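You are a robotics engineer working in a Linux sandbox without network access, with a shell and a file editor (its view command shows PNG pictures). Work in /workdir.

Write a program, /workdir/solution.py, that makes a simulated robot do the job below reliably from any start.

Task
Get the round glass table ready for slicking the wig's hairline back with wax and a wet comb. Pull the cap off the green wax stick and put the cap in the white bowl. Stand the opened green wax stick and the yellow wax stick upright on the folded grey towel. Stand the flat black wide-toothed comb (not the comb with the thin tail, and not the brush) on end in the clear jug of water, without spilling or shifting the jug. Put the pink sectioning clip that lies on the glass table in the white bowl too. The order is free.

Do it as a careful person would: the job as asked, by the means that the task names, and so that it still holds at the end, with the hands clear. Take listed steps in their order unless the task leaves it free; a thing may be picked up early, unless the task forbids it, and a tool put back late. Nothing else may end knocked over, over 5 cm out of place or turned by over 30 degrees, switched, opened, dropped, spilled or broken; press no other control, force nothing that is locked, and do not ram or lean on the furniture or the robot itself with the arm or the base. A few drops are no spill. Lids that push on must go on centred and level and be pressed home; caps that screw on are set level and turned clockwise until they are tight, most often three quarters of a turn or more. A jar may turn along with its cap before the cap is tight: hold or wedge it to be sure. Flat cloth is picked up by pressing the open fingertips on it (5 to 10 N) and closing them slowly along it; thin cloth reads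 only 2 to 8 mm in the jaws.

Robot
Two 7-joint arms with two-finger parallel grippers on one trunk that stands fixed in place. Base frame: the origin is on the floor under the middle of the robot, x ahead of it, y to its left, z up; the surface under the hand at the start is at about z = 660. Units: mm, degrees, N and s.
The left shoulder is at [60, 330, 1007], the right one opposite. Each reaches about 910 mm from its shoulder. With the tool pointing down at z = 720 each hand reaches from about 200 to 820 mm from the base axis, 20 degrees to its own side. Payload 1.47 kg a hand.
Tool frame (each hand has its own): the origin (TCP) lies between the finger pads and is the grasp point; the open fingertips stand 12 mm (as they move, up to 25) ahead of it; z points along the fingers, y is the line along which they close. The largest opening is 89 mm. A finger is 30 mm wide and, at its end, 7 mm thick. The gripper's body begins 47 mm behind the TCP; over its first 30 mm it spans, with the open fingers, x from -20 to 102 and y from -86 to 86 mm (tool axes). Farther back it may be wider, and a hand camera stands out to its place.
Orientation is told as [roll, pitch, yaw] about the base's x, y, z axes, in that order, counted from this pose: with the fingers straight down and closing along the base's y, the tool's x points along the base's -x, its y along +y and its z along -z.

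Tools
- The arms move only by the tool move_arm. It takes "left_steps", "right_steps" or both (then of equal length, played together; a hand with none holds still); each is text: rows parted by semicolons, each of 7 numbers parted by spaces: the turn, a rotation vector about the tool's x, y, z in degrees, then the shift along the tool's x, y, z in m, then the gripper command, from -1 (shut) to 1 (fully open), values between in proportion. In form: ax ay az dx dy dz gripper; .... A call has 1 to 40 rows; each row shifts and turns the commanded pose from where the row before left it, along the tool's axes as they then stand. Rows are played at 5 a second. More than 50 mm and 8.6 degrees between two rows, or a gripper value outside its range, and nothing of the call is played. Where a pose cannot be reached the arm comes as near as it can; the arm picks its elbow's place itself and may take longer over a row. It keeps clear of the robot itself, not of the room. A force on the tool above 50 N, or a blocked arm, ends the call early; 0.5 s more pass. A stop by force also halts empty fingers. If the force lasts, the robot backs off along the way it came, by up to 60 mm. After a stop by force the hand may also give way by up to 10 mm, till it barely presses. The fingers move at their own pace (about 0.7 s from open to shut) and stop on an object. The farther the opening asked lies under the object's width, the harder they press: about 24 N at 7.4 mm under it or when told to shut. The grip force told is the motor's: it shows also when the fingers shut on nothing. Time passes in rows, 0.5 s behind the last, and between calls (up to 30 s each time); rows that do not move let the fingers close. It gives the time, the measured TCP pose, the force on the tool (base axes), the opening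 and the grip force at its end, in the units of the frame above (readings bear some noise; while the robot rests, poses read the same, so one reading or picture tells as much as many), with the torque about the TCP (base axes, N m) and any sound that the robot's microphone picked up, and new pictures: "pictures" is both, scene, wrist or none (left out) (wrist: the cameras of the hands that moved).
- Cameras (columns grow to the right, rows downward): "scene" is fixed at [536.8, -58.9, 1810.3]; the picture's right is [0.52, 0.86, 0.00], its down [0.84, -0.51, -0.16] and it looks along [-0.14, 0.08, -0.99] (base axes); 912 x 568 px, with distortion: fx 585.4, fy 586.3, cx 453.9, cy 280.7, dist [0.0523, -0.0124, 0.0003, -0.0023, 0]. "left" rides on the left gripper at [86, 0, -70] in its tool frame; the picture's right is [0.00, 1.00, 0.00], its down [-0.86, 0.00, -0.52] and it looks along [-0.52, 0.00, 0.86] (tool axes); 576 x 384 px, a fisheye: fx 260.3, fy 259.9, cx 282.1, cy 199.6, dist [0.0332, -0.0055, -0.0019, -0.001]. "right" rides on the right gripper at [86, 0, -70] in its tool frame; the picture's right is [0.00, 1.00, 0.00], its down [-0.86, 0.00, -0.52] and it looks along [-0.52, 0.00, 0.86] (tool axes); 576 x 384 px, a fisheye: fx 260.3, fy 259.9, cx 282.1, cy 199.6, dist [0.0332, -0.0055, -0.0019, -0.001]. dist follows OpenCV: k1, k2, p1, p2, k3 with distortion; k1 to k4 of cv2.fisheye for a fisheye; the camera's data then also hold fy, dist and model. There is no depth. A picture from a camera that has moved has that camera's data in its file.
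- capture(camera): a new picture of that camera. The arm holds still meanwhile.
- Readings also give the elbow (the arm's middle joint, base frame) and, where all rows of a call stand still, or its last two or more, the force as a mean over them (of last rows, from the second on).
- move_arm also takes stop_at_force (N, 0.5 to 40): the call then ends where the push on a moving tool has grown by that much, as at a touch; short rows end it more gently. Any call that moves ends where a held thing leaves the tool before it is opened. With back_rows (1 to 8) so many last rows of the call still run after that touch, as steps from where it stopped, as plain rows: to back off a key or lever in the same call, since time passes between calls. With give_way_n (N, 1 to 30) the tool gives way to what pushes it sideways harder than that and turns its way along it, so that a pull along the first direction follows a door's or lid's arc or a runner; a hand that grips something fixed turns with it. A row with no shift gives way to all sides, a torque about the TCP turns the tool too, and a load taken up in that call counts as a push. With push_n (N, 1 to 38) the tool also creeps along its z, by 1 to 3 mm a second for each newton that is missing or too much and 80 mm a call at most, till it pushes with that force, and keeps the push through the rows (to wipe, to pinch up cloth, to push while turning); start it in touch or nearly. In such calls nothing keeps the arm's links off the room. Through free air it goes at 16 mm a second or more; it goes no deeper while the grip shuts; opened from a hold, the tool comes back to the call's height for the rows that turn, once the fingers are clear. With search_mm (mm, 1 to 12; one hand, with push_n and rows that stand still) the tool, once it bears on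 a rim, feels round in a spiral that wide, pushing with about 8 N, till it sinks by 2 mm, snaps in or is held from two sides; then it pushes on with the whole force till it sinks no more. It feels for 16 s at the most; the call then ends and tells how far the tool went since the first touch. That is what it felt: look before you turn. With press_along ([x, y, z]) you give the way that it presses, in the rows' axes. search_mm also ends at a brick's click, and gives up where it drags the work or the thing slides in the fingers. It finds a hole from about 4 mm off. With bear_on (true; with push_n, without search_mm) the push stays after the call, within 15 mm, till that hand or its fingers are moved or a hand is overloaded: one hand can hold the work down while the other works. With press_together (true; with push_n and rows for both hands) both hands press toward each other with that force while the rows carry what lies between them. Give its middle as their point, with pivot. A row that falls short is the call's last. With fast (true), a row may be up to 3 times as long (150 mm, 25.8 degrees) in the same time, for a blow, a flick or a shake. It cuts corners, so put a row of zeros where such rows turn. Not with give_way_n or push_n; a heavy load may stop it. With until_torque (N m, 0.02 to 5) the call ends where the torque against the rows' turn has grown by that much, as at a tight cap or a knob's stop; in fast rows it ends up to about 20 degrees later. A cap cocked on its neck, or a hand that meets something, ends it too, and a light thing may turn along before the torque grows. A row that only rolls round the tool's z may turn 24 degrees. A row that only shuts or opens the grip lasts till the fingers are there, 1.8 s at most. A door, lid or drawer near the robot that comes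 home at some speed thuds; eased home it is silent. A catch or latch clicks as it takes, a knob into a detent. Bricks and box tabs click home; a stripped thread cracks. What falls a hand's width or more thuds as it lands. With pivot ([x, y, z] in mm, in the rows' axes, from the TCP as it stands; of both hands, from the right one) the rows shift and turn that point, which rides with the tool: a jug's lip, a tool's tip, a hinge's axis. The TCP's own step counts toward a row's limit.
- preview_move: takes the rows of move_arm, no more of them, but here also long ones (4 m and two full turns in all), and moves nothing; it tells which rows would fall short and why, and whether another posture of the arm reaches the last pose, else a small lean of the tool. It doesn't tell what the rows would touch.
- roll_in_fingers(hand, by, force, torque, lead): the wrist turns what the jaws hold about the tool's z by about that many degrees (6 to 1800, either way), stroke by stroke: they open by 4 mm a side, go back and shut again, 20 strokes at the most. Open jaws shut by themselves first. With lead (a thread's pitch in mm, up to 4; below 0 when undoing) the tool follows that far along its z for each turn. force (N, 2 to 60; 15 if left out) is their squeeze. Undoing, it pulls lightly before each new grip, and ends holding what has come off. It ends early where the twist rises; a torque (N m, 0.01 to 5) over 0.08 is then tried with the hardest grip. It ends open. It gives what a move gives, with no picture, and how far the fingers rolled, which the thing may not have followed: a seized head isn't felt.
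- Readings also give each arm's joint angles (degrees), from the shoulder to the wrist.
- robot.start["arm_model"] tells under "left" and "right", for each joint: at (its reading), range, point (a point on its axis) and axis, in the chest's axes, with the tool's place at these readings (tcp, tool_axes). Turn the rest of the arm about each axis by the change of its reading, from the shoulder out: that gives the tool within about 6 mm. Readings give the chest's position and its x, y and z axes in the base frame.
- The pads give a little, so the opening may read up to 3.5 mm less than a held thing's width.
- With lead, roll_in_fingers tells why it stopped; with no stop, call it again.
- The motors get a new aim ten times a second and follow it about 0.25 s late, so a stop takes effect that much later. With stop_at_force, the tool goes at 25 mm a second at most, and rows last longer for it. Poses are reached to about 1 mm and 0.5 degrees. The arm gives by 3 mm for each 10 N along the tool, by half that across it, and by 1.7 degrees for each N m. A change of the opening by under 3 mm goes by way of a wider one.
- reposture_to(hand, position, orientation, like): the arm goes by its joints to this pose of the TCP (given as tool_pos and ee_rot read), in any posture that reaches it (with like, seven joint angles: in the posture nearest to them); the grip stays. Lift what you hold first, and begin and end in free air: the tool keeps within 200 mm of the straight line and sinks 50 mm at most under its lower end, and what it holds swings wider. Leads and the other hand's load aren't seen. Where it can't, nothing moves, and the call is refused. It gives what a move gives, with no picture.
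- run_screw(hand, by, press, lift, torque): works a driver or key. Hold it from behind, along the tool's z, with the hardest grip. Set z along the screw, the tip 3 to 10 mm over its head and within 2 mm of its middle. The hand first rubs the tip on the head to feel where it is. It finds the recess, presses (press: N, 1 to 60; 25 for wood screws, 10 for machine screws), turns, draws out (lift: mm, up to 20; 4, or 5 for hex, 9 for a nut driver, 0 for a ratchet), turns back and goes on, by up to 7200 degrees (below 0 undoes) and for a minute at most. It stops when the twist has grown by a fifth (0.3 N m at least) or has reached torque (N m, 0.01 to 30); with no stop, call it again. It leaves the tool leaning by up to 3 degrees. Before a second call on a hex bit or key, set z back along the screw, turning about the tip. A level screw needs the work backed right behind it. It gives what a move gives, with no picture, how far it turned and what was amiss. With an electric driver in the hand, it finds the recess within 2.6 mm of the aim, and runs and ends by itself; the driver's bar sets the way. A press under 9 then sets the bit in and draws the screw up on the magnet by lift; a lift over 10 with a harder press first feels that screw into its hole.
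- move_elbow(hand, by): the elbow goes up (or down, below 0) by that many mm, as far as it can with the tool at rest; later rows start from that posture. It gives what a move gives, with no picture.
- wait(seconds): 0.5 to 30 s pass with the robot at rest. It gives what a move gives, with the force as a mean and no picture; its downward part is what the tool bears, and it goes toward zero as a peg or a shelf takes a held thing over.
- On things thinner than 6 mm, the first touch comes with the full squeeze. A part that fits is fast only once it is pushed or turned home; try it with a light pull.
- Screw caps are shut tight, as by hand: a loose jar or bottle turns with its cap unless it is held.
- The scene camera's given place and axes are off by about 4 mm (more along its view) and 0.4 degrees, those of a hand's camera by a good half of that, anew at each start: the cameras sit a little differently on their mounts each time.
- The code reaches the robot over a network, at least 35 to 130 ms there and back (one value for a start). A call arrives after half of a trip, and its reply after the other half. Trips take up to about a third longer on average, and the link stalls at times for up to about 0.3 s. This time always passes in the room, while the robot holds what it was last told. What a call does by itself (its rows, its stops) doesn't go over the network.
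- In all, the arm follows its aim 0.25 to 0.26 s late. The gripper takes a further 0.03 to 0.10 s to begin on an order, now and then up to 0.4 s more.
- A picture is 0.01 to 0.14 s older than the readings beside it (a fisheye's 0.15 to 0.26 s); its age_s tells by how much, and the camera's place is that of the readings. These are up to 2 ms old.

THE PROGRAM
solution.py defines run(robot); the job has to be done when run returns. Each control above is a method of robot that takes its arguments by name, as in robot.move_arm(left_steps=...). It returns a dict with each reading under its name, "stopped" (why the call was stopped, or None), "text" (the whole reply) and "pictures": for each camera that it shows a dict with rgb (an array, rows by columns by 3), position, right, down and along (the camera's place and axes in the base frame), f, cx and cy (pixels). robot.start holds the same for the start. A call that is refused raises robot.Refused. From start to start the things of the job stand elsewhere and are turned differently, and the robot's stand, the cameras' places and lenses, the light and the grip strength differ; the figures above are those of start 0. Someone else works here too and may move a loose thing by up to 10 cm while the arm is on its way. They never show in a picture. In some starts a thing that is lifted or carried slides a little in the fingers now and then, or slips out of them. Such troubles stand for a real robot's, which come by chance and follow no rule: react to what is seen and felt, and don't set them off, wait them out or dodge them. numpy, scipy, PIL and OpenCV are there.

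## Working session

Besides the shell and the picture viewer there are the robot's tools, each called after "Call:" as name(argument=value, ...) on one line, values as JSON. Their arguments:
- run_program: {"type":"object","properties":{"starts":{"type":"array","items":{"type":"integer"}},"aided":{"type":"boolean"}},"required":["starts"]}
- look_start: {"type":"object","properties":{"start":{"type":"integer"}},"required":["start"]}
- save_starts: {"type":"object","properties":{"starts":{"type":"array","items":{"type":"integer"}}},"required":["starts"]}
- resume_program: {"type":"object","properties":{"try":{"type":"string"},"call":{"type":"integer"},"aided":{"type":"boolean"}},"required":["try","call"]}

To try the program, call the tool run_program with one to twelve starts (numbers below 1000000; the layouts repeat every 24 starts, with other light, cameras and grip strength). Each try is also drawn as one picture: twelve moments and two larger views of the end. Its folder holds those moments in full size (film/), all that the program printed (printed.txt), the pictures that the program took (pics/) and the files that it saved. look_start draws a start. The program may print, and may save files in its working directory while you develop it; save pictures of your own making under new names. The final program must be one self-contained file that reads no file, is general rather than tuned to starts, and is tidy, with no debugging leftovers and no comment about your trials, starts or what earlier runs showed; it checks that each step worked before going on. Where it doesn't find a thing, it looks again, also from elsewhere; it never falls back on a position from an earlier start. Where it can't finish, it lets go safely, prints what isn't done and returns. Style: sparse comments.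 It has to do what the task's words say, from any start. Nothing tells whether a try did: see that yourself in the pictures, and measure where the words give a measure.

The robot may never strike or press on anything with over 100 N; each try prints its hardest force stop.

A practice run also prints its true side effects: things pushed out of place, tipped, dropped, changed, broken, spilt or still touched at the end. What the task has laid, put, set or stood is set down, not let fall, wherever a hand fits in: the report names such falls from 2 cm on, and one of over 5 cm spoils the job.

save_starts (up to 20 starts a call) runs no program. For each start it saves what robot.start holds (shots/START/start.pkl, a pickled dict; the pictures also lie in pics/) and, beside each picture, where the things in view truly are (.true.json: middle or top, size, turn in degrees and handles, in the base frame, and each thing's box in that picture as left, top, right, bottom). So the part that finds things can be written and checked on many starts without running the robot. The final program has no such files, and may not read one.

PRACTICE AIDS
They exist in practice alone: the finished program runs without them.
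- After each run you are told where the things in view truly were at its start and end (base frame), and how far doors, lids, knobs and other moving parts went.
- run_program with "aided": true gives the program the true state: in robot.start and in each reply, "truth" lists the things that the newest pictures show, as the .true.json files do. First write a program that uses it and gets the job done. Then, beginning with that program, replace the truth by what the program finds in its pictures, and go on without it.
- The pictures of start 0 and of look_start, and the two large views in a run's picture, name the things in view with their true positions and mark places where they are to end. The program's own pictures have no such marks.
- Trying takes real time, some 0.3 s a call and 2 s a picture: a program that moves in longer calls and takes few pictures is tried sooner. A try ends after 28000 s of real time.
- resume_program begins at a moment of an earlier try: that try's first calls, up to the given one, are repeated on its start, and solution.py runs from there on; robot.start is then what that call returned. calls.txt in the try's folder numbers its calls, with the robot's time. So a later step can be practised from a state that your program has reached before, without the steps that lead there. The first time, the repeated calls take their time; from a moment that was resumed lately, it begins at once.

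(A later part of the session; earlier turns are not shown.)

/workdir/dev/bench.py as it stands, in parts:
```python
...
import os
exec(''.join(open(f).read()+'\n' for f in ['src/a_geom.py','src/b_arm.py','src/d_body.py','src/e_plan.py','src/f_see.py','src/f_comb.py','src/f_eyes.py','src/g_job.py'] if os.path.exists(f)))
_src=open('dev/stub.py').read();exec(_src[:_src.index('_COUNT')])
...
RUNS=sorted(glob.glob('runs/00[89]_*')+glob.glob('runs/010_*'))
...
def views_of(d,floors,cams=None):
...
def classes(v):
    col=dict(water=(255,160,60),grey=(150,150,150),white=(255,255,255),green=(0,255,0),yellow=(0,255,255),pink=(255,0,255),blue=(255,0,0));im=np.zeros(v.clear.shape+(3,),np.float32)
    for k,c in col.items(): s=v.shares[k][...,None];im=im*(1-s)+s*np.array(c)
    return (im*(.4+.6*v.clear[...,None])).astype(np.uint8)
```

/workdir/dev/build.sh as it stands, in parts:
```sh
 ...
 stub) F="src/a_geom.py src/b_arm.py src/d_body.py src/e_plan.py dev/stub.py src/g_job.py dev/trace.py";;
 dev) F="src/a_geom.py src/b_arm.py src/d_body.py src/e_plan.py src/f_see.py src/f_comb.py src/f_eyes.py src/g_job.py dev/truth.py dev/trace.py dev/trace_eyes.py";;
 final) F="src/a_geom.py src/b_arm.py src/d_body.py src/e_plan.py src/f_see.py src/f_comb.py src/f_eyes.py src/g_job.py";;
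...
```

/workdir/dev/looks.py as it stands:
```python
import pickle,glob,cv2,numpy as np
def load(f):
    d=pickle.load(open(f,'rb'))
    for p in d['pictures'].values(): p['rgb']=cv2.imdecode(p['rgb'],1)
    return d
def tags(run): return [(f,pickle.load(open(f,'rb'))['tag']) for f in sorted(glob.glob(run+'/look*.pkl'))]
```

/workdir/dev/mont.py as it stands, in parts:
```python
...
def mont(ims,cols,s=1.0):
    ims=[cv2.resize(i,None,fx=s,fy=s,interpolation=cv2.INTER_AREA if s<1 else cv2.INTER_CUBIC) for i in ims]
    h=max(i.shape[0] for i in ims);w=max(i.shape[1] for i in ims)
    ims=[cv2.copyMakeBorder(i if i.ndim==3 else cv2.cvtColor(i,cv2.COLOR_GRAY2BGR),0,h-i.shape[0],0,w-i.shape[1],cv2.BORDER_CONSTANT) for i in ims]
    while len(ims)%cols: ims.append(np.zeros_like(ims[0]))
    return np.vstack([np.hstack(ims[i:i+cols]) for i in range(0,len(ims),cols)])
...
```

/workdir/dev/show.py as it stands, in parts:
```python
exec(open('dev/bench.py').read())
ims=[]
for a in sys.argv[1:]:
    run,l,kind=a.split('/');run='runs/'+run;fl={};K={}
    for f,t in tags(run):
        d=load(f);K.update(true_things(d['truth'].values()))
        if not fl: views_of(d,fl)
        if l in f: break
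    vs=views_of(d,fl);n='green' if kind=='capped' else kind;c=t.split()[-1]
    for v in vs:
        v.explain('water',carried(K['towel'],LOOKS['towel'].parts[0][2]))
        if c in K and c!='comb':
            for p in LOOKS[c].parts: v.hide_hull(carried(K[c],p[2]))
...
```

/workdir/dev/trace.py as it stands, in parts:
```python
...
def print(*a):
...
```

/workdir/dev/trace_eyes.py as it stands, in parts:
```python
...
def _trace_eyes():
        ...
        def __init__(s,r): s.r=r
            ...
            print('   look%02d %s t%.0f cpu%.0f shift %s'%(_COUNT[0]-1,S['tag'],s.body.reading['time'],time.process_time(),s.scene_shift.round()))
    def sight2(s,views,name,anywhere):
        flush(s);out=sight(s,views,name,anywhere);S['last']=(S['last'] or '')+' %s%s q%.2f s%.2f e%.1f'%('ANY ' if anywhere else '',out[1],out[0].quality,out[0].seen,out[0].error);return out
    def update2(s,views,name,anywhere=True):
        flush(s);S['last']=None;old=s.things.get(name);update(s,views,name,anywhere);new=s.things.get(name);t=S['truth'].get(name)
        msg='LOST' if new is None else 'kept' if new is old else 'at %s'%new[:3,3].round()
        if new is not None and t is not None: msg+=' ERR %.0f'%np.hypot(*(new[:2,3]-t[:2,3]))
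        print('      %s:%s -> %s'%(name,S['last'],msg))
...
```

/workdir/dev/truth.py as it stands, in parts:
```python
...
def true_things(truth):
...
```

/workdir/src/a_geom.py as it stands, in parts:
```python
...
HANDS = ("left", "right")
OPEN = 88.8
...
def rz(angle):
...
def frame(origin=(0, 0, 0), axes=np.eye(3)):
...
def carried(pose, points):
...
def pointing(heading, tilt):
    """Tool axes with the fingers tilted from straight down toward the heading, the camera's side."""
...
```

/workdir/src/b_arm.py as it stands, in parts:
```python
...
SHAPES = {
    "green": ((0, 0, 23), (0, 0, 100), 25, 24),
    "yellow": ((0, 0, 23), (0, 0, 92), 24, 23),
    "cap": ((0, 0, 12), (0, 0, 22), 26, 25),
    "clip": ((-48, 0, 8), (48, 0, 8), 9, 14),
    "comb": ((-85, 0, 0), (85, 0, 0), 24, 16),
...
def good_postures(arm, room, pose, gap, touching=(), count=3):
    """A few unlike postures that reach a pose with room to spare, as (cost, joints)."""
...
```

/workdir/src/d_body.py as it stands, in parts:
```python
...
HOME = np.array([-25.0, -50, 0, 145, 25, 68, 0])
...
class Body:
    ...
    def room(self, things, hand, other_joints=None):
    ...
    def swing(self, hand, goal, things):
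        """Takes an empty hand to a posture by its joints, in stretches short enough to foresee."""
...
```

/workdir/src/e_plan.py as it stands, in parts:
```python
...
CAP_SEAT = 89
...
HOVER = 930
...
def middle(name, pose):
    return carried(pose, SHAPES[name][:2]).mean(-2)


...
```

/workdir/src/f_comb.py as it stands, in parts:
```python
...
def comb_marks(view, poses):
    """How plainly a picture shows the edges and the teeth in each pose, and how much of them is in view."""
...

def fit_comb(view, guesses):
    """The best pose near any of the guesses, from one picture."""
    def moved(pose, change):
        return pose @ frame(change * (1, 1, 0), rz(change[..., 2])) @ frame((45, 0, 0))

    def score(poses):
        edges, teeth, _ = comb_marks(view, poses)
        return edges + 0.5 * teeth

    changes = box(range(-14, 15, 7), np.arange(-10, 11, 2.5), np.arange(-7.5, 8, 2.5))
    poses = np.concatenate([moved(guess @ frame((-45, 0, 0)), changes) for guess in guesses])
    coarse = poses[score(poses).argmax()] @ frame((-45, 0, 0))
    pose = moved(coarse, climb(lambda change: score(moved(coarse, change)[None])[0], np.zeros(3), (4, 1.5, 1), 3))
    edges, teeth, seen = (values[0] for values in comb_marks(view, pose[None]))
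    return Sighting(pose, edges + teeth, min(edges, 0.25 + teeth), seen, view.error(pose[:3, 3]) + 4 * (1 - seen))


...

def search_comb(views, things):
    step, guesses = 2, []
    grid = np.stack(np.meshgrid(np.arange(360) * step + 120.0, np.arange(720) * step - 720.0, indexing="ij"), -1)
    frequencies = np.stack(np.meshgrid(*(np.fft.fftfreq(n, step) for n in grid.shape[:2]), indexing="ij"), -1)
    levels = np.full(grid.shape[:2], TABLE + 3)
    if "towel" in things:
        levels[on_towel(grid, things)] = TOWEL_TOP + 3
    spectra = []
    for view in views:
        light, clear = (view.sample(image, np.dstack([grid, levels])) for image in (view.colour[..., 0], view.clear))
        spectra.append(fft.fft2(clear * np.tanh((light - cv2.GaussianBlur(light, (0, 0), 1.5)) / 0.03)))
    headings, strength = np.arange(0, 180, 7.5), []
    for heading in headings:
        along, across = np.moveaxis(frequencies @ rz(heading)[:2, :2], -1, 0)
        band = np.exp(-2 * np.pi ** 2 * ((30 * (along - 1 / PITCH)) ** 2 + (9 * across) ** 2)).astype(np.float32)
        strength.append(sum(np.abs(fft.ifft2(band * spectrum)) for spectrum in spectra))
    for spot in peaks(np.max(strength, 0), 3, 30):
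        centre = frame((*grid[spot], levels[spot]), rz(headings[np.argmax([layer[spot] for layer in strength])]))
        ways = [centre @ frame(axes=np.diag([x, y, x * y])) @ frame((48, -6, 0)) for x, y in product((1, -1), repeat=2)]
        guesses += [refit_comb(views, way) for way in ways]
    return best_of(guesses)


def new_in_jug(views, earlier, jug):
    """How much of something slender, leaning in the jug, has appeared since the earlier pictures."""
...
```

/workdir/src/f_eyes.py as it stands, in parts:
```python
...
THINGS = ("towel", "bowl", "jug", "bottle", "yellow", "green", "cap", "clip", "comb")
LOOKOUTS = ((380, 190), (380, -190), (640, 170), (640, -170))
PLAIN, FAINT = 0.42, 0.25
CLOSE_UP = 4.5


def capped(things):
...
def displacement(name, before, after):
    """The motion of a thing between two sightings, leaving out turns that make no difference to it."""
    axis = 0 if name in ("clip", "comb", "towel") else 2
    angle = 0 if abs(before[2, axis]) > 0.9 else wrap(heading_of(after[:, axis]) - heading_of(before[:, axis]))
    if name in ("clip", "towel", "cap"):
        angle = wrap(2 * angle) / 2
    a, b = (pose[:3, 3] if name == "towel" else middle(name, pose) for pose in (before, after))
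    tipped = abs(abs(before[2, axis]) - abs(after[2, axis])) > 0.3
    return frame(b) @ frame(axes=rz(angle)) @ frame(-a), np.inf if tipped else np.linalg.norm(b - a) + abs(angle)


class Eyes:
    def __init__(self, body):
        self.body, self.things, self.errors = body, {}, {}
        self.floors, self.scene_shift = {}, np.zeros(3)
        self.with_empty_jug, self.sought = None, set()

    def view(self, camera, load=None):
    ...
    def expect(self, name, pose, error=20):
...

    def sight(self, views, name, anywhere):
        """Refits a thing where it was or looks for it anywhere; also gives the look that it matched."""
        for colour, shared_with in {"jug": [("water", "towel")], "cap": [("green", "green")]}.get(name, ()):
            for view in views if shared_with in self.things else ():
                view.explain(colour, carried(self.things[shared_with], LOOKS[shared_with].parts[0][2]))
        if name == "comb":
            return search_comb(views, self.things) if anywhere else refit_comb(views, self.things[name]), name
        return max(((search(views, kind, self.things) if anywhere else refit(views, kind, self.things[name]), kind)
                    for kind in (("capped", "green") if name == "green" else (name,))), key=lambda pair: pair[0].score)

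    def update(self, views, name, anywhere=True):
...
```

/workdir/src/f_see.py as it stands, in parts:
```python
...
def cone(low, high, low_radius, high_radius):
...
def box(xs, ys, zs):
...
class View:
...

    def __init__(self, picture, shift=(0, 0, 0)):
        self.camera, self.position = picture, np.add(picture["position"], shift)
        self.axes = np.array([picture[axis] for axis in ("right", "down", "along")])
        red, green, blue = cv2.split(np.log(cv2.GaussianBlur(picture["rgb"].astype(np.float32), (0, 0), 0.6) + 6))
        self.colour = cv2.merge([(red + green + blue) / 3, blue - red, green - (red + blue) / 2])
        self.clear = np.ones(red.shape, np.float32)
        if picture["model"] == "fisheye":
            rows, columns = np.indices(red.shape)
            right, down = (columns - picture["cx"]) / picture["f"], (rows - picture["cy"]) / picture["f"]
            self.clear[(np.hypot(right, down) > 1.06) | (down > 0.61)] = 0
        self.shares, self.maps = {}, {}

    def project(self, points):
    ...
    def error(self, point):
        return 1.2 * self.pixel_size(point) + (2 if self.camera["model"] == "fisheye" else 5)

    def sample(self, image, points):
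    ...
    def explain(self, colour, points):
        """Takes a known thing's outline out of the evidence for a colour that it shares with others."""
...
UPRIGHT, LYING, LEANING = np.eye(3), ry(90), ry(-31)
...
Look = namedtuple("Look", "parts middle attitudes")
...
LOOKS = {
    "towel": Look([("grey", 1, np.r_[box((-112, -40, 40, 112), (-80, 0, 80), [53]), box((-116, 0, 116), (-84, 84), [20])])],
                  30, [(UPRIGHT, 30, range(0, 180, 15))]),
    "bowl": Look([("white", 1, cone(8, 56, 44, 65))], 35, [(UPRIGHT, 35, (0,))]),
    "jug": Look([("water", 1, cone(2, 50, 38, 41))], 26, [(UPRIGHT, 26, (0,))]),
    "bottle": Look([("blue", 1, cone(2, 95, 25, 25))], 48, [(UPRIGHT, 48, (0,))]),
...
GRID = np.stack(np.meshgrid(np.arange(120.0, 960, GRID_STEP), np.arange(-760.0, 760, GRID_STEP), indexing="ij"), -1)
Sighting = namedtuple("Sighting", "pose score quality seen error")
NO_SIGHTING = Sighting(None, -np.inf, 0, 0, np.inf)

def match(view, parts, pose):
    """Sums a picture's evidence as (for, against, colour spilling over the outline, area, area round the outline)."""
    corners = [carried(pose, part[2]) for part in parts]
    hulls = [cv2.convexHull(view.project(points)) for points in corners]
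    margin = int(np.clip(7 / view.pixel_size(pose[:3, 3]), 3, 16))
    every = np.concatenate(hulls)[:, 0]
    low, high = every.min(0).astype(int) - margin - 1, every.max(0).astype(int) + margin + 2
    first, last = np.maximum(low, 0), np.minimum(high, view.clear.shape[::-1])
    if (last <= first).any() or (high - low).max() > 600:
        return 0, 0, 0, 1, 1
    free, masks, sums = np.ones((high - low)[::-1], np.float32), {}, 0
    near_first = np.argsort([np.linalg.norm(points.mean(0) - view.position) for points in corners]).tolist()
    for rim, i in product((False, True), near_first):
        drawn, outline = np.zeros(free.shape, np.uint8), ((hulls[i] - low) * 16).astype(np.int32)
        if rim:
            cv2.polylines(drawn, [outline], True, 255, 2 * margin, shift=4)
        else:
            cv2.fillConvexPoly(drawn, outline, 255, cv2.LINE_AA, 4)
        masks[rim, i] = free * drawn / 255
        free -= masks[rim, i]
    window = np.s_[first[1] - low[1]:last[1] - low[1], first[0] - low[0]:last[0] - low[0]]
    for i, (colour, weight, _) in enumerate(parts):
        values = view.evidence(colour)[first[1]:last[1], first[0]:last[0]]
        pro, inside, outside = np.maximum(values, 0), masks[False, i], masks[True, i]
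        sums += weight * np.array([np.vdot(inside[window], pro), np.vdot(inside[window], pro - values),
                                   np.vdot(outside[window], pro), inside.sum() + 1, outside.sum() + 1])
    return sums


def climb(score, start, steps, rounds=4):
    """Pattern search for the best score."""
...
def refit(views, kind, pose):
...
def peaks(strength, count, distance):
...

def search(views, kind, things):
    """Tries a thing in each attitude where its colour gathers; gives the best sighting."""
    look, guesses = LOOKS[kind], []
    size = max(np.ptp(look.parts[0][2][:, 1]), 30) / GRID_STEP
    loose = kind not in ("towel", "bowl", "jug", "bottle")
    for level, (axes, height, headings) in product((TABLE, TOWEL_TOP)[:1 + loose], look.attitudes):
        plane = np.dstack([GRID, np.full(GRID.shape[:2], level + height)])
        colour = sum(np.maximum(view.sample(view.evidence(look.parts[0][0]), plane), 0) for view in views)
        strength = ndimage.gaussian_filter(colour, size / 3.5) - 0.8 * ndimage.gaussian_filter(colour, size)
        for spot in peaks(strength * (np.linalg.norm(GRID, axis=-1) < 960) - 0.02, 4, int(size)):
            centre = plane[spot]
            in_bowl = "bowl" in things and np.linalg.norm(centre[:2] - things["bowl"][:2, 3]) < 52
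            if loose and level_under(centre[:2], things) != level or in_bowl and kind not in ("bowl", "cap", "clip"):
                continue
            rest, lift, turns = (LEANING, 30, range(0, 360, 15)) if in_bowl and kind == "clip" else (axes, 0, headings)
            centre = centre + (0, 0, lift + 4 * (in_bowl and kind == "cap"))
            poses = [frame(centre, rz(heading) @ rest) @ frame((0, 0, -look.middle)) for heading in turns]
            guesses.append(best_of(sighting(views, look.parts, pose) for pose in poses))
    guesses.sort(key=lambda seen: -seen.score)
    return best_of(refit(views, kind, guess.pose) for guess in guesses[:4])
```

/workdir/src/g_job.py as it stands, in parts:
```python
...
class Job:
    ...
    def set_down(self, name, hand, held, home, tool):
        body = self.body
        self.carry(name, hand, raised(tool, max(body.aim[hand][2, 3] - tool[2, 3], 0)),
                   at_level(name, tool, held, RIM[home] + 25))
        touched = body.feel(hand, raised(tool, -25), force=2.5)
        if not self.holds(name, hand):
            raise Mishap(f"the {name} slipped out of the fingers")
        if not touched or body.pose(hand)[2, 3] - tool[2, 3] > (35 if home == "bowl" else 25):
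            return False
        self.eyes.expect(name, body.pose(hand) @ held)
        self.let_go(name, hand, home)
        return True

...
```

View /workdir/out/m.png

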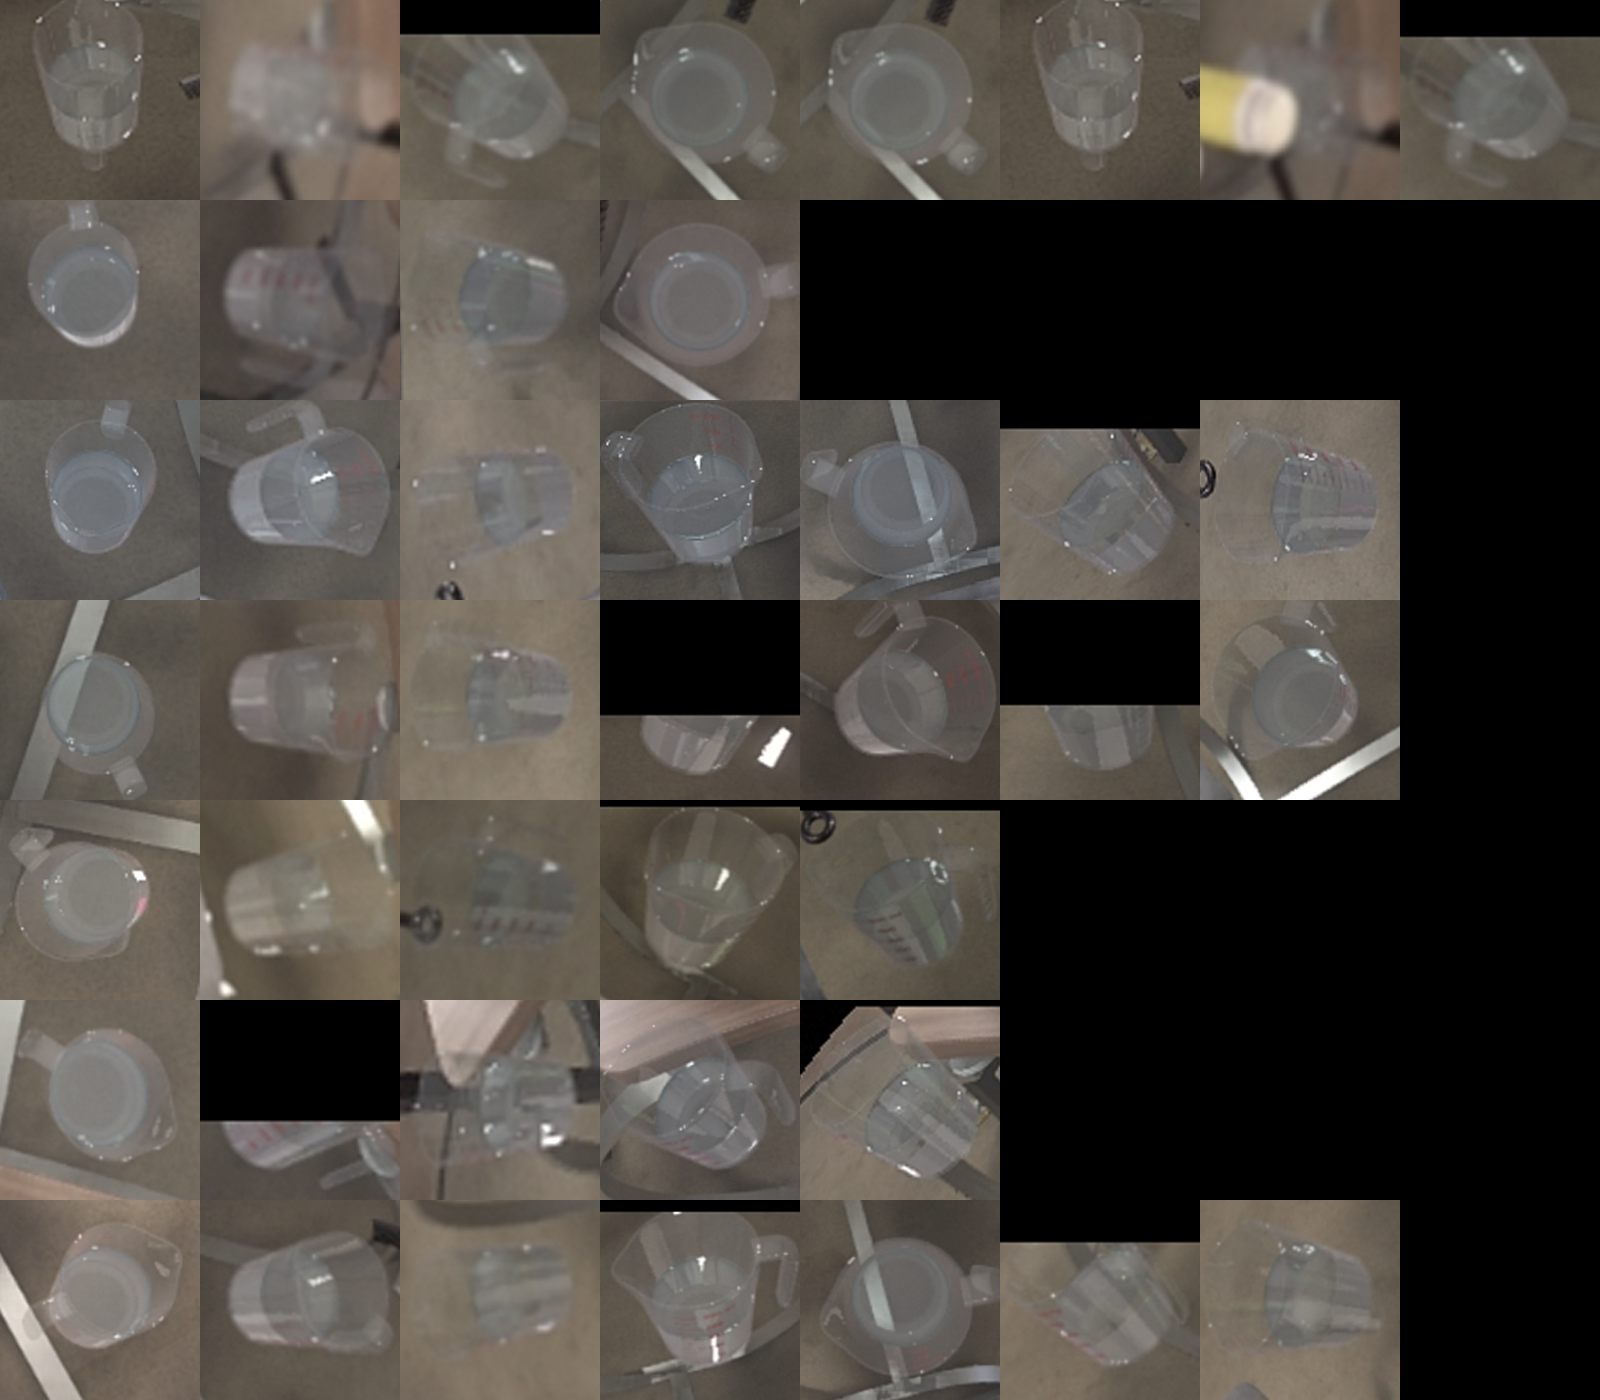

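```bash
cd /workdir && cat > dev/jugdata.py <<'P'
exec(open('dev/bench.py').read())
import json
def jug_sets():
    for run in['runs/011_start49','runs/011_start48']+RUNS:
        fl={};K={}
        for f,t in tags(run)[:43]:
            d=load(f);K.update(true_things(d['truth'].values()))
            if f.endswith('00.pkl') or t=='tour' or t.endswith('jug comb'): yield f[5:-4]+' '+t,views_of(d,fl),dict(K)
P
cat > /tmp/p.py <<'P'
exec(open('dev/jugdata.py').read())
def water_edge(view,pose,W,wl,unit):
    hull=cv2.convexHull(view.project(carried(pose,W)))[:,0];hull=np.r_[hull,hull[:1]]
    run=np.r_[0,np.cumsum(np.linalg.norm(np.diff(hull,axis=0),axis=1))]
    o=np.stack([np.interp(np.linspace(0,run[-1],96,endpoint=False),run,c) for c in hull.T],-1);c=o.mean(0)
    px=(c+(o-c)*np.array([.8,.88,.96,1.04,1.12,1.2])[:,None,None]).astype(np.float32)
    val=cv2.remap(view.layers,px,None,cv2.INTER_LINEAR).reshape(2,3,24,4,4);m=val.mean((1,3));st=m[0]-m[1];cl=val[...,3].min((0,1,3))
    return (cl*np.tanh((st[:,1]/2+wl*st[:,0])/unit)).mean(),cl.mean()
cfgs=[(cone(2,50,38,41),0,.04),(cone(2,50,38,41),.1,.04),(cone(2,50,38,41),.2,.06),(cone(2,56,38,42),.1,.04),(cone(2,45,38,41),.1,.04),(cone(2,50,36,39),.1,.04),(cone(2,50,40,43),.1,.04)]
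R=collections.defaultdict(list)
for name,vs,K in jug_sets():
    J=K['jug']
    for v in vs:
        for i,c in enumerate(cfgs):
            if water_edge(v,J,*c)[1]<.85: continue
            f=lambda x:water_edge(v,frame((*x,0))@J,*c)[0];g=max(product(range(-20,21,5),repeat=2),key=f);b=climb(f,g,(3,3),3)
            R[i,v.name=='scene','tour' in name].append((np.hypot(*b),f(b)))
for k,v in sorted(R.items()):
    v=np.array(v);print(k,len(v),'err',np.percentile(v[:,0],[50,90,100]).round(1),'score',np.percentile(v[:,1],[0,10,50]).round(2))
P
python -u /tmp/p.py
```

```text
(0, False, False) 56 err [ 7.1 11.8 29.4] score [0.63 0.76 0.94]
(0, False, True) 48 err [ 3.7  8.4 12.7] score [0.79 0.88 0.96]
(0, True, False) 27 err [ 6.4 16.4 25.1] score [0.71 0.79 0.98]
(1, False, False) 56 err [ 7.6 12.6 30.5] score [0.74 0.84 0.96]
(1, False, True) 48 err [ 3.8  7.8 13.1] score [0.79 0.93 0.98]
(1, True, False) 27 err [ 5.9 16.2 24.7] score [0.74 0.79 0.99]
(2, False, False) 56 err [ 7.8 12.3 29.8] score [0.7  0.81 0.91]
(2, False, True) 48 err [ 3.5  7.8 13.1] score [0.75 0.87 0.95]
(2, True, False) 27 err [ 6.7 15.9 24.7] score [0.69 0.76 0.97]
(3, False, False) 56 err [ 5.5  9.6 30.5] score [0.81 0.89 0.98]
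(3, False, True) 46 err [ 2.9  5.2 11.9] score [0.83 0.96 0.99]
(3, True, False) 26 err [ 6.9 12.6 21. ] score [0.74 0.87 0.99]
(4, False, False) 56 err [10.1 14.4 32. ] score [0.69 0.77 0.93]
(4, False, True) 47 err [ 5.2 10.1 16.4] score [0.74 0.89 0.96]
(4, True, False) 27 err [ 5.9 18.2 27.1] score [0.73 0.79 0.98]
(5, False, False) 56 err [ 7.8 11.9 29. ] score [0.67 0.78 0.93]
(5, False, True) 48 err [ 3.5  7.6 13. ] score [0.76 0.84 0.92]
(5, True, False) 27 err [ 6.1 16.8 25.1] score [0.72 0.8  0.95]
(6, False, False) 56 err [ 8.2 13.2 34.3] score [0.8  0.86 0.97]
(6, False, True) 48 err [3.7 8.5 9.7] score [0.8  0.94 0.99]
(6, True, False) 26 err [ 6.3 14.7 25.1] score [0.74 0.87 0.99]
```

```bash
cd /workdir && python - <<'P'
s=open('/tmp/p.py').read()
a=s.index('cfgs=');b=s.index('\n',a)
s=s[:a]+"cfgs=[(cone(0,h,r0,r1),.1,u) for h,r0,r1,u in[(60,38,42,.04),(65,38,42,.04),(70,38,42,.04),(60,40,43,.04),(65,40,43,.04),(62,39,42,.07),(62,39,42,.12)]]"+s[b:]
s=s.replace("range(-20,21,5)","range(-18,19,6)").replace("if water_edge(v,J,*c)[1]<.85","if water_edge(v,J,*c)[1]<.85 or v.name=='scene'")
open('/tmp/p.py','w').write(s)
P
python -u /tmp/p.py
```

```text
(0, False, False) 56 err [ 5.9 18.  26.3] score [0.85 0.9  0.98]
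(0, False, True) 45 err [3.8 6.  7.5] score [0.84 0.97 0.99]
(1, False, False) 56 err [ 7.7 14.  25.7] score [0.88 0.91 0.98]
(1, False, True) 45 err [ 4.2  8.2 12.1] score [0.83 0.96 0.99]
(2, False, False) 56 err [ 9.7 14.8 17.5] score [0.86 0.9  0.97]
(2, False, True) 44 err [ 6.2 10.9 14.3] score [0.82 0.91 0.99]
(3, False, False) 56 err [ 5.9 18.  24.8] score [0.87 0.92 0.98]
(3, False, True) 45 err [3.8 5.4 8.3] score [0.82 0.96 0.99]
(4, False, False) 56 err [ 7.4 14.7 24.9] score [0.89 0.93 0.97]
(4, False, True) 45 err [ 4.6  8.2 18.8] score [0.82 0.94 0.99]
(5, False, False) 56 err [ 6.  15.  22.5] score [0.73 0.82 0.9 ]
(5, False, True) 45 err [2.4 5.7 8.3] score [0.76 0.87 0.94]
(6, False, False) 56 err [ 5.5 13.2 22.5] score [0.56 0.61 0.74]
(6, False, True) 45 err [2.7 5.4 6.8] score [0.63 0.67 0.8 ]
```

```bash
cd /workdir && python dev/show.py 011_start49/look52/comb 011_start49/look53/comb 011_start49/look56/jug 011_start49/look63/comb; grep -n "t4[0-9][0-9] r\|t5[0-9][0-9] r\|cannot\|fell short" runs/011_start49/log.txt | head -20; grep -B12 -A3 "fell short" runs/011_start49/log.txt | cut -c1-200
```

```text
20:Looking again: the left hand fell short of its aim.
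155:   t400 r [345.  67. 687.] gap 23.6 touch 
176:   t439 r [346.  74. 685.] gap 49.9 touch 
183:   t494 r [328.   9. 688.] gap 24.1 touch 
204:   t532 r [357.  14. 685.] gap 49.9 touch 
211:   t597 r [418.  29. 704.] gap 19.7 touch 
      clip: ANY clip q0.49 s0.98 e5.1 -> at [ 334. -507.  660.] ERR 4
      comb: ANY comb q0.74 s0.96 e7.8 -> at [249. -59. 663.] ERR 16
   look01 tour t27 cpu15 shift [0. 0. 0.]
      jug: jug q0.26 s0.97 e8.4 ANY jug q0.64 s0.39 e8.9 -> at [ 616. -696.  660.] ERR 329
t32 STEP cap left cost 2.7 bowl
   look02 right green - t40 cpu16 shift [0. 0. 0.]
      green: capped q0.90 s0.96 e3.8 -> at [ 360. -361.  660.] ERR 1
   look03 right green - t43 cpu17 shift [0. 0. 0.]
      green: capped q0.87 s0.97 e3.0 -> at [ 361. -361.  660.] ERR 0
   look04 right green - t45 cpu17 shift [0. 0. 0.]
      green: capped q0.88 s0.97 e2.9 -> at [ 361. -361.  660.] ERR 0
   t57 l [ 334. -346.  867.] gap 73.8  ['ached as far as the arm can: row 4 (row 4: the arm would meet the other arm; short by 23.0 mm and 0.0 degrees)']
Looking again: the left hand fell short of its aim.
   t59 l [ 320. -338.  897.] gap 73.8  ['oached as far as the arm can: row 2 (row 2: the arm would meet the other arm; short by 5.0 mm and 0.0 degrees)']
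   look05 survey t72 cpu18 shift [0. 0. 0.]
      towel: towel q0.79 s0.98 e5.5 -> kept ERR 7
```

View /workdir/out/m.png

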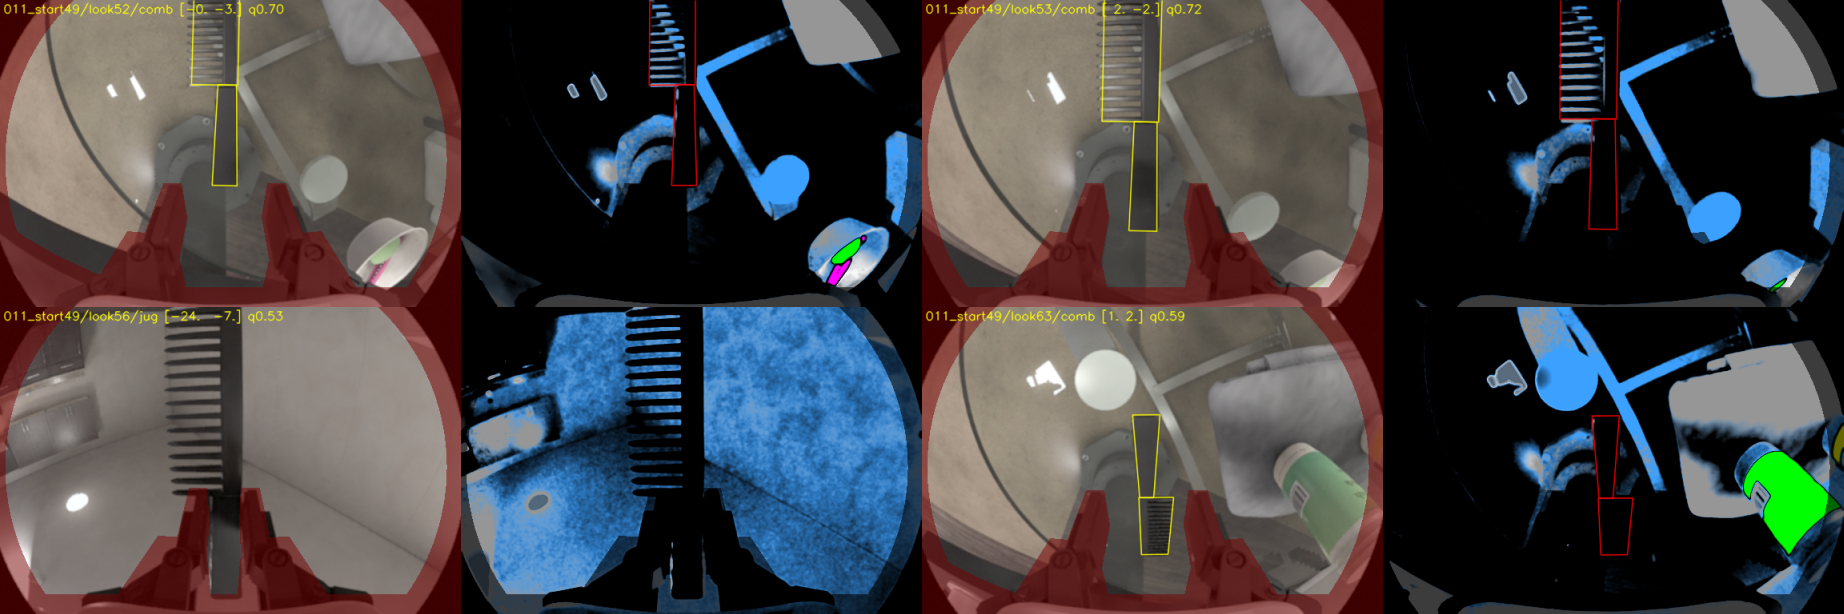

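```bash
cd /workdir && python - <<'P'
s=open('src/f_see.py').read()
s=s.replace('''    "jug": Look([("water", 1, cone(2, 50, 38, 41))], 26, [(UPRIGHT, 26, (0,))]),''','''    "jug": Look([("water", 1, cone(0, 59, 39, 42))], 30, [(UPRIGHT, 30, (0,))]),''')
s=s.replace('''def match(view, parts, pose):
    """Sums a picture's evidence as (for, against, colour spilling over the outline, area, area round the outline)."""
    corners = [carried(pose, part[2]) for part in parts]
    hulls = [cv2.convexHull(view.project(points)) for points in corners]
''','''def match_water(view, hull):
    """Water has no colour of its own, but all round its outline it is bluer than what lies behind it."""
    loop = np.r_[hull, hull[:1]][:, 0]
    run = np.r_[0, np.cumsum(np.linalg.norm(np.diff(loop, axis=0), axis=1))]
    outline = np.stack([np.interp(np.arange(96) * run[-1] / 96, run, values) for values in loop.T], -1)
    rings = outline.mean(0) + (outline - outline.mean(0)) * np.linspace(0.8, 1.2, 6)[:, None, None]
    values = cv2.remap(view.layers, rings.astype(np.float32), None, cv2.INTER_LINEAR).reshape(2, 3, 24, 4, 4)
    inside, outside = values.mean((1, 3))
    clear, area = values[..., 3].min((0, 1, 3)), cv2.contourArea(hull) + 1
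    pro = (clear * np.tanh((inside - outside) @ (1.4, 7, 0, 0))).mean() * (view.pixel_size_at_table > 0)
    return area * np.array([pro, clear.mean() - pro, 0, 1, 1])


def match(view, parts, pose):
    """Sums a picture's evidence as (for, against, colour spilling over the outline, area, area round the outline)."""
    corners = [carried(pose, part[2]) for part in parts]
    hulls = [cv2.convexHull(view.project(points)) for points in corners]
    if parts[0][0] == "water":
        return match_water(view, hulls[0])
''').replace(" * (view.pixel_size_at_table > 0)","")
s=s.replace('''def search(views, kind, things):''','''def within(points, zone):
    return np.linalg.norm(points - zone[0], axis=-1) < zone[1]


def search(views, kind, things, zone):''').replace("strength * (np.linalg.norm(GRID, axis=-1) < 960) - 0.02","strength * within(GRID, zone) - 0.02")
s=s.replace('''(2 if self.camera["model"] == "fisheye" else 5)''','''(2 if self.camera["model"] == "fisheye" else 4)''')
s=s.replace('''    def __init__(self, picture, shift=(0, 0, 0)):
        self.camera, self.position = picture, np.add(picture["position"], shift)''','''    def __init__(self, picture, shift=0):
        self.camera, self.position = picture, np.add(picture["position"], shift)''')
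open('src/f_see.py','w').write(s)

s=open('src/f_comb.py').read()
a=s.index('def fit_comb');b=s.index('def search_comb')
s=s[:a]+'''def fit_comb(view, guess):
    """The best pose near a guess, from one picture."""
    def moved(changes):
        return guess @ frame(changes * (1, 1, 0), rz(changes[..., 2]))

    def score(changes):
        edges, teeth, _ = comb_marks(view, moved(changes))
        return edges + teeth - 0.002 * np.abs(changes[:, 0])

    changes = box(range(-14, 15, 7), np.arange(-15, 16, 2.5), np.arange(-7.5, 8, 2.5))
    pose = moved(climb(lambda change: score(change[None])[0], changes[score(changes).argmax()], (4, 1.5, 1), 3))
    edges, teeth, seen = (values[0] for values in comb_marks(view, pose[None]))
    return Sighting(pose, (edges + teeth) * seen, min(edges, 0.25 + teeth), seen, view.error(pose[:3, 3]) + 8 * (1 - seen))


def refit_comb(views, guess):
    seen = [fit_comb(view, guess) for view in views if comb_marks(view, guess[None])[2][0] > 0.3]
    best = max(seen, key=lambda one: one.quality - 0.02 * one.error, default=NO_SIGHTING)
    return best._replace(score=sum(one.score for one in seen))


'''+s[b:]
s=s.replace("def search_comb(views, things):","def search_comb(views, things, zone):").replace("peaks(np.max(strength, 0), 3, 30)","peaks(np.max(strength, 0) * within(grid, zone), 3, 30)")
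open('src/f_comb.py','w').write(s)

s=open('src/f_eyes.py').read()
a=s.index('    def sight(');
s=s[:a]+'''    def sight(self, views, name, zone=None):
        """Refits a thing where it was, or looks for it in a zone; also gives the look that it matched."""
        things = self.things
        for colour, shared_with in {"jug": [("water", "towel")], "cap": [("green", "green")]}.get(name, ()):
            for view in views if shared_with in things else ():
                view.explain(colour, carried(things[shared_with], LOOKS[shared_with].parts[0][2]))
        if name == "comb":
            return search_comb(views, things, zone) if zone else refit_comb(views, things[name]), name
        return max(((search(views, kind, things, zone) if zone else refit(views, kind, things[name]), kind)
                    for kind in (("capped", "green") if name == "green" else (name,))), key=lambda pair: pair[0].score)

    def update(self, views, name, zone=None):
        plain = PLAIN.get(name, 0.4)
        seen, kind = self.sight(views, name) if name in self.things else (NO_SIGHTING, name)
        gone = seen.quality < plain - 0.12 and seen.seen > 0.6
        if zone and seen.quality < plain + 0.08:
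            found = self.sight(views, name, zone)
            if found[0].seen > 0.6 and found[0].score > seen.score + 0.2:
                seen, kind = found
        if seen.quality < plain:
            if gone:
                self.expect(name, None)
            return
        if (name not in self.things or seen.error < self.errors[name]
                or displacement(name, self.things[name], seen.pose)[1] > 2 * seen.error + 2 + 6 * (name == "towel")):
            self.expect(name, seen.pose, seen.error)
        if kind == "capped":
            self.expect("cap", self.things["green"] @ frame((0, 0, CAP_SEAT)))
        elif kind == "green" and capped(self.things):
            self.expect("cap", None)

    def comb_stands(self):
        return "comb" in self.things and abs(self.things["comb"][2, 0]) > 0.7

    def update_all(self, views, names, zone):
        for name in names:
            if not (name == "cap" and capped(self.things) or name == "comb" and self.comb_stands()):
                self.update(views, name, zone)

    def align_scene(self, scene, *hands):
        """Corrects the scene camera's place by what the hands' cameras, which are truer, see too."""
        names, offsets = ("towel", "bowl", "yellow", "green", "clip"), []
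        self.update_all([scene, *hands], names, ANYWHERE)
        for name in set(names) & set(self.things):
            far, near = (self.sight(views, name)[0] for views in ([scene], hands))
            if min(far.quality, near.quality, far.seen, near.seen) > 0.5:
                offsets.append(middle_of(name, near.pose) - middle_of(name, far.pose))
            self.errors[name] = np.inf
        self.scene_shift = np.median(offsets, 0) * (1, 1, 0) if offsets else np.zeros(3)
        scene.position += self.scene_shift

    def visit(self, spot, names):
        """Looks down on a spot with whichever hand gets there best, and parks that hand again."""
        body, options = self.body, []
        for hand, heading in product(HANDS, range(-90, 91, 30)):
            pose = frame((*spot, HOVER), pointing(heading, 31))
            options += [(cost, hand, q) for cost, q in
                        good_postures(body.arms[hand], body.room(self.things, hand), pose, OPEN)]
        if options:
            _, hand, posture = min(options, key=lambda option: option[0])
            body.swing(hand, posture, self.things)
            view = self.view(hand)
            self.update_all([view], names, (view.position[:2], 320))
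            body.swing(hand, HOME, self.things)

    def survey(self):
        """Finds everything with the arms parked, and goes looking for what does not show from there."""
        views = [self.view(camera) for camera in ("scene", *HANDS)]
        if not self.errors:
            self.align_scene(*views)
        if self.comb_stands() and new_in_jug(views, *self.before_comb) < 0.5:
            self.expect("comb", None)
        self.update_all(views, THINGS, ANYWHERE)
        for spot in LOOKOUTS:
            if missing := [name for name in THINGS if name not in self.things and name not in self.sought]:
                self.visit(spot, missing)
        self.sought = set(THINGS) - set(self.things)
        if "comb" in self.things and not self.comb_stands():
            self.empty_jug_views = views

    def look(self, hand, name, carrying=None):
        """Checks one thing with a hand's camera; with a load in the way, with all cameras."""
        if not carrying:
            self.update([self.view(hand)], name)
        elif name in self.things:
            self.update([self.view(camera, carrying) for camera in ("scene", *HANDS)], name, (self.things[name][:2, 3], 140))
'''
s=s.replace('''PLAIN, FAINT = 0.42, 0.25
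CLOSE_UP = 4.5
''','''ANYWHERE = ((300, 0), 720)
PLAIN = {"comb": 0.5, "jug": 0.55}
''').replace("self.with_empty_jug, self.sought","self.empty_jug_views, self.sought")
s=s.replace('''        if self.comb_stands() and new_in_jug(views, *self.before_comb) < 0.5:
            self.expect("comb", None)
        self.update_all(views, THINGS, ANYWHERE)
''','''        self.update_all(views, THINGS, ANYWHERE)
        if self.comb_stands() and "jug" in self.things and new_in_jug(views, self.empty_jug_views, self.things["jug"]) < 0.5:
            self.expect("comb", None)
            self.update(views, "comb", ANYWHERE)
''')
s=s.replace("middle_of(name, near.pose) - middle_of(name, far.pose)","displacement(name, far.pose, near.pose)[0]")
s=s.replace("offsets.append(displacement(name, far.pose, near.pose)[0])","offsets.append(middle(name, near.pose) - middle(name, far.pose))")
s=s.replace('''    a, b = (pose[:3, 3] if name == "towel" else middle(name, pose) for pose in (before, after))''','''    a, b = middle(name, before), middle(name, after)''')
open('src/f_eyes.py','w').write(s)
s=open('src/e_plan.py').read()
s=s.replace("    return carried(pose, SHAPES[name][:2]).mean(-2)","    return pose[:3, 3] if name == \"towel\" else carried(pose, SHAPES[name][:2]).mean(-2)");open('src/e_plan.py','w').write(s)
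s=open('src/g_job.py').read()
s=s.replace("        self.eyes.expect(name, body.pose(hand) @ held)\n","        self.eyes.expect(name, tool @ held)\n");open('src/g_job.py','w').write(s)
s=open('dev/trace_eyes.py').read()
s=s.replace("def sight2(s,views,name,anywhere):","def sight2(s,views,name,anywhere=None):").replace("def update2(s,views,name,anywhere=True):","def update2(s,views,name,anywhere=None):").replace("s%.2f e%.1f'","s%.2f v%.1f e%.1f'").replace("out[0].seen,out[0].error","out[0].seen,out[0].score,out[0].error")
open('dev/trace_eyes.py','w').write(s)
P
cat > dev/b_survey.py <<'P'
# first survey through the real Eyes class, on recorded pictures
exec(open('dev/bench.py').read())
class Replay:
    start=_st
    def capture(s,camera): return {'pictures':{camera:s.d['pictures'][camera]}}
def first_survey(d):
    r=Replay();r.d=d;b=Body(r);b.reading=d;e=Eyes(b);e.visit=lambda *a:None;Q={};sight=e.sight
    def s2(views,name,zone=None):
        o=sight(views,name,zone);Q[name]=o[0];return o
    e.sight=s2;e.survey();return e,Q
if __name__=='__main__':
  runs=sorted(set(RUNS+glob.glob('runs/01[1-9]_*')+glob.glob('runs/0[2-9]?_*')))[int(sys.argv[1])::int(sys.argv[2])]
  for run in runs:
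    if not os.path.exists(run+'/look00.pkl'): continue
    d=load(run+'/look00.pkl');T=true_things(d['truth'].values());t0=time.time();e,Q=first_survey(d);line='%-12s %3.0f %3.0f'%(run[5:],*e.scene_shift[:2])
    for n in THINGS:
        if n!='cap': line+=' | %s %s %.2f'%(n[:3],'--' if n not in e.things else ' ?' if n not in T else '%2.0f'%np.hypot(*(e.things[n][:2,3]-T[n][:2,3])),Q[n].quality)
    print(line,'C' if capped(e.things) else 'NOCAP','%.0fs'%(time.time()-t0))
P
python -u dev/b_survey.py 0 2 > out/a.txt 2>&1 & python -u dev/b_survey.py 1 2; wait; cat out/a.txt
```

```text
009_start1     5   8 | tow  2 0.77 | bow  2 0.88 | jug  4 0.85 | bot  ? 0.53 | yel  3 0.74 | gre  1 0.91 | cli  3 0.79 | com  3 0.53 C 9s
009_start3    -2   4 | tow  4 0.86 | bow  2 0.76 | jug  4 0.89 | bot -- 0.53 | yel  3 0.77 | gre  2 0.89 | cli  2 0.83 | com  2 0.65 C 9s
009_start5     6   1 | tow  2 0.84 | bow  4 0.70 | jug  2 0.84 | bot 12 0.64 | yel  2 0.71 | gre  1 0.87 | cli  2 0.82 | com  3 0.60 C 8s
009_start7     8  -2 | tow  5 0.83 | bow  4 0.71 | jug  4 0.88 | bot -- 0.70 | yel  7 0.75 | gre  4 0.86 | cli  6 0.82 | com  5 0.79 C 8s
010_start11    4  -2 | tow  3 0.86 | bow  3 0.78 | jug  4 0.93 | bot -- 0.54 | yel  5 0.78 | gre  4 0.88 | cli  4 0.85 | com  6 0.83 C 8s
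010_start17   -5   5 | tow  3 0.82 | bow  2 0.81 | jug  2 0.91 | bot  ? 0.56 | yel  2 0.73 | gre  3 0.87 | cli  1 0.80 | com  2 0.69 C 9s
010_start23   10  -4 | tow  7 0.83 | bow  5 0.75 | jug  6 0.92 | bot 18 0.53 | yel  6 0.62 | gre  5 0.88 | cli  5 0.86 | com  5 0.79 C 8s
010_start5     6   1 | tow  1 0.84 | bow  4 0.72 | jug  2 0.84 | bot 11 0.68 | yel  2 0.71 | gre  1 0.88 | cli  2 0.82 | com  4 0.58 C 8s
011_start48   12  13 | tow  4 0.78 | bow  5 0.82 | jug  4 0.89 | bot  ? 0.58 | yel  4 0.71 | gre  4 0.82 | cli  3 0.72 | com  4 0.73 C 8s
008_start0     7   4 | tow  5 0.76 | bow  5 0.86 | jug  4 0.87 | bot  ? 0.56 | yel  3 0.73 | gre  4 0.91 | cli  4 0.73 | com  3 0.73 C 9s
009_start2    10   6 | tow  7 0.84 | bow  4 0.78 | jug  4 0.89 | bot 13 0.61 | yel  5 0.73 | gre  4 0.91 | cli  5 0.87 | com  5 0.75 C 9s
009_start4     2  10 | tow  6 0.84 | bow  3 0.80 | jug  4 0.89 | bot  ? 0.54 | yel  3 0.79 | gre  4 0.87 | cli  5 0.82 | com  3 0.74 C 8s
009_start6    -3   4 | tow  2 0.83 | bow  4 0.75 | jug  1 0.83 | bot 19 0.65 | yel  4 0.70 | gre  2 0.83 | cli  4 0.73 | com  4 0.73 C 7s
009_start8    -1  -4 | tow  3 0.75 | bow  2 0.84 | jug  4 0.82 | bot  ? 0.55 | yel  2 0.78 | gre  1 0.91 | cli  1 0.76 | com  1 0.62 C 8s
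010_start15    2   8 | tow  4 0.81 | bow  4 0.81 | jug  4 0.91 | bot  ? 0.57 | yel  4 0.69 | gre  4 0.80 | cli  5 0.77 | com  2 0.75 C 9s
010_start19   -2   4 | tow  6 0.85 | bow  4 0.81 | jug  6 0.88 | bot  9 0.66 | yel  5 0.70 | gre  4 0.89 | cli  4 0.87 | com  4 0.75 C 8s
010_start3    -2   4 | tow  4 0.87 | bow  2 0.75 | jug  3 0.89 | bot -- 0.54 | yel  3 0.78 | gre  2 0.90 | cli  2 0.82 | com  2 0.65 C 8s
010_start9     2   8 | tow  3 0.84 | bow  3 0.76 | jug  3 0.88 | bot 10 0.53 | yel  3 0.77 | gre  4 0.89 | cli  1 0.80 | com  2 0.60 C 8s
011_start49  -16   7 | tow  5 0.79 | bow  3 0.86 | jug  1 0.85 | bot  ? 0.49 | yel  5 0.74 | gre  1 0.81 | cli  3 0.79 | com  2 0.73 C 7s
```

```bash
cd /workdir && cat > /tmp/p.py <<'P'
exec(open('dev/bench.py').read())
ims=[];ims2=[]
def side(v,foot,img,w=45,h=215):
    d=v.position-foot;a=np.array([-d[1],d[0],0]);a/=np.linalg.norm(a)
    U,Z=np.meshgrid(np.arange(-w,w,.6),np.arange(h,-35,-.6));P=foot+U[...,None]*a+Z[...,None]*[0,0,1]
    im=v.sample(img,P);im=(255*(im/255.)**.8).astype(np.uint8)
    for z in range(0,h,10): cv2.line(im,(0,int((h-z)/.6)),(14 if z%50==0 else 6,int((h-z)/.6)),(0,255,255))
    cv2.putText(im,'%.0f'%np.degrees(np.arctan2(d[2]-60,np.hypot(*d[:2]))),(20,12),0,.45,(0,255,255),1);return im
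for run in RUNS[5:]:
    c=[]
    for f,t in tags(run):
        d=pickle.load(open(f,'rb'));T=true_things(d['truth'].values());m='bottle'
        if m not in T: continue
        for cam,p in d['pictures'].items():
            r=np.array(p['position'])-T[m][:3,3]-(0,0,60);el=r[2]/np.linalg.norm(r)
            if -r@p['along']/np.linalg.norm(r)>.75 and -r@p['down']/np.linalg.norm(r)<.1: c.append((el+np.linalg.norm(r)/900,f,cam,m))
    for _,f,cam,m in sorted(c)[:1]:
        fl={};views_of(load(run+'/look00.pkl'),fl);d=load(f);v=views_of(d,fl,[cam])[0];F=true_things(d['truth'].values())[m][:3,3];ims.append(side(v,F,v.camera['rgb'][...,::-1]));ims2.append(side(v,F,classes(v)))
cv2.imwrite('out/m.png',mont(ims+ims2,len(ims),1))
P
python /tmp/p.py
```

```text
(no output)
```

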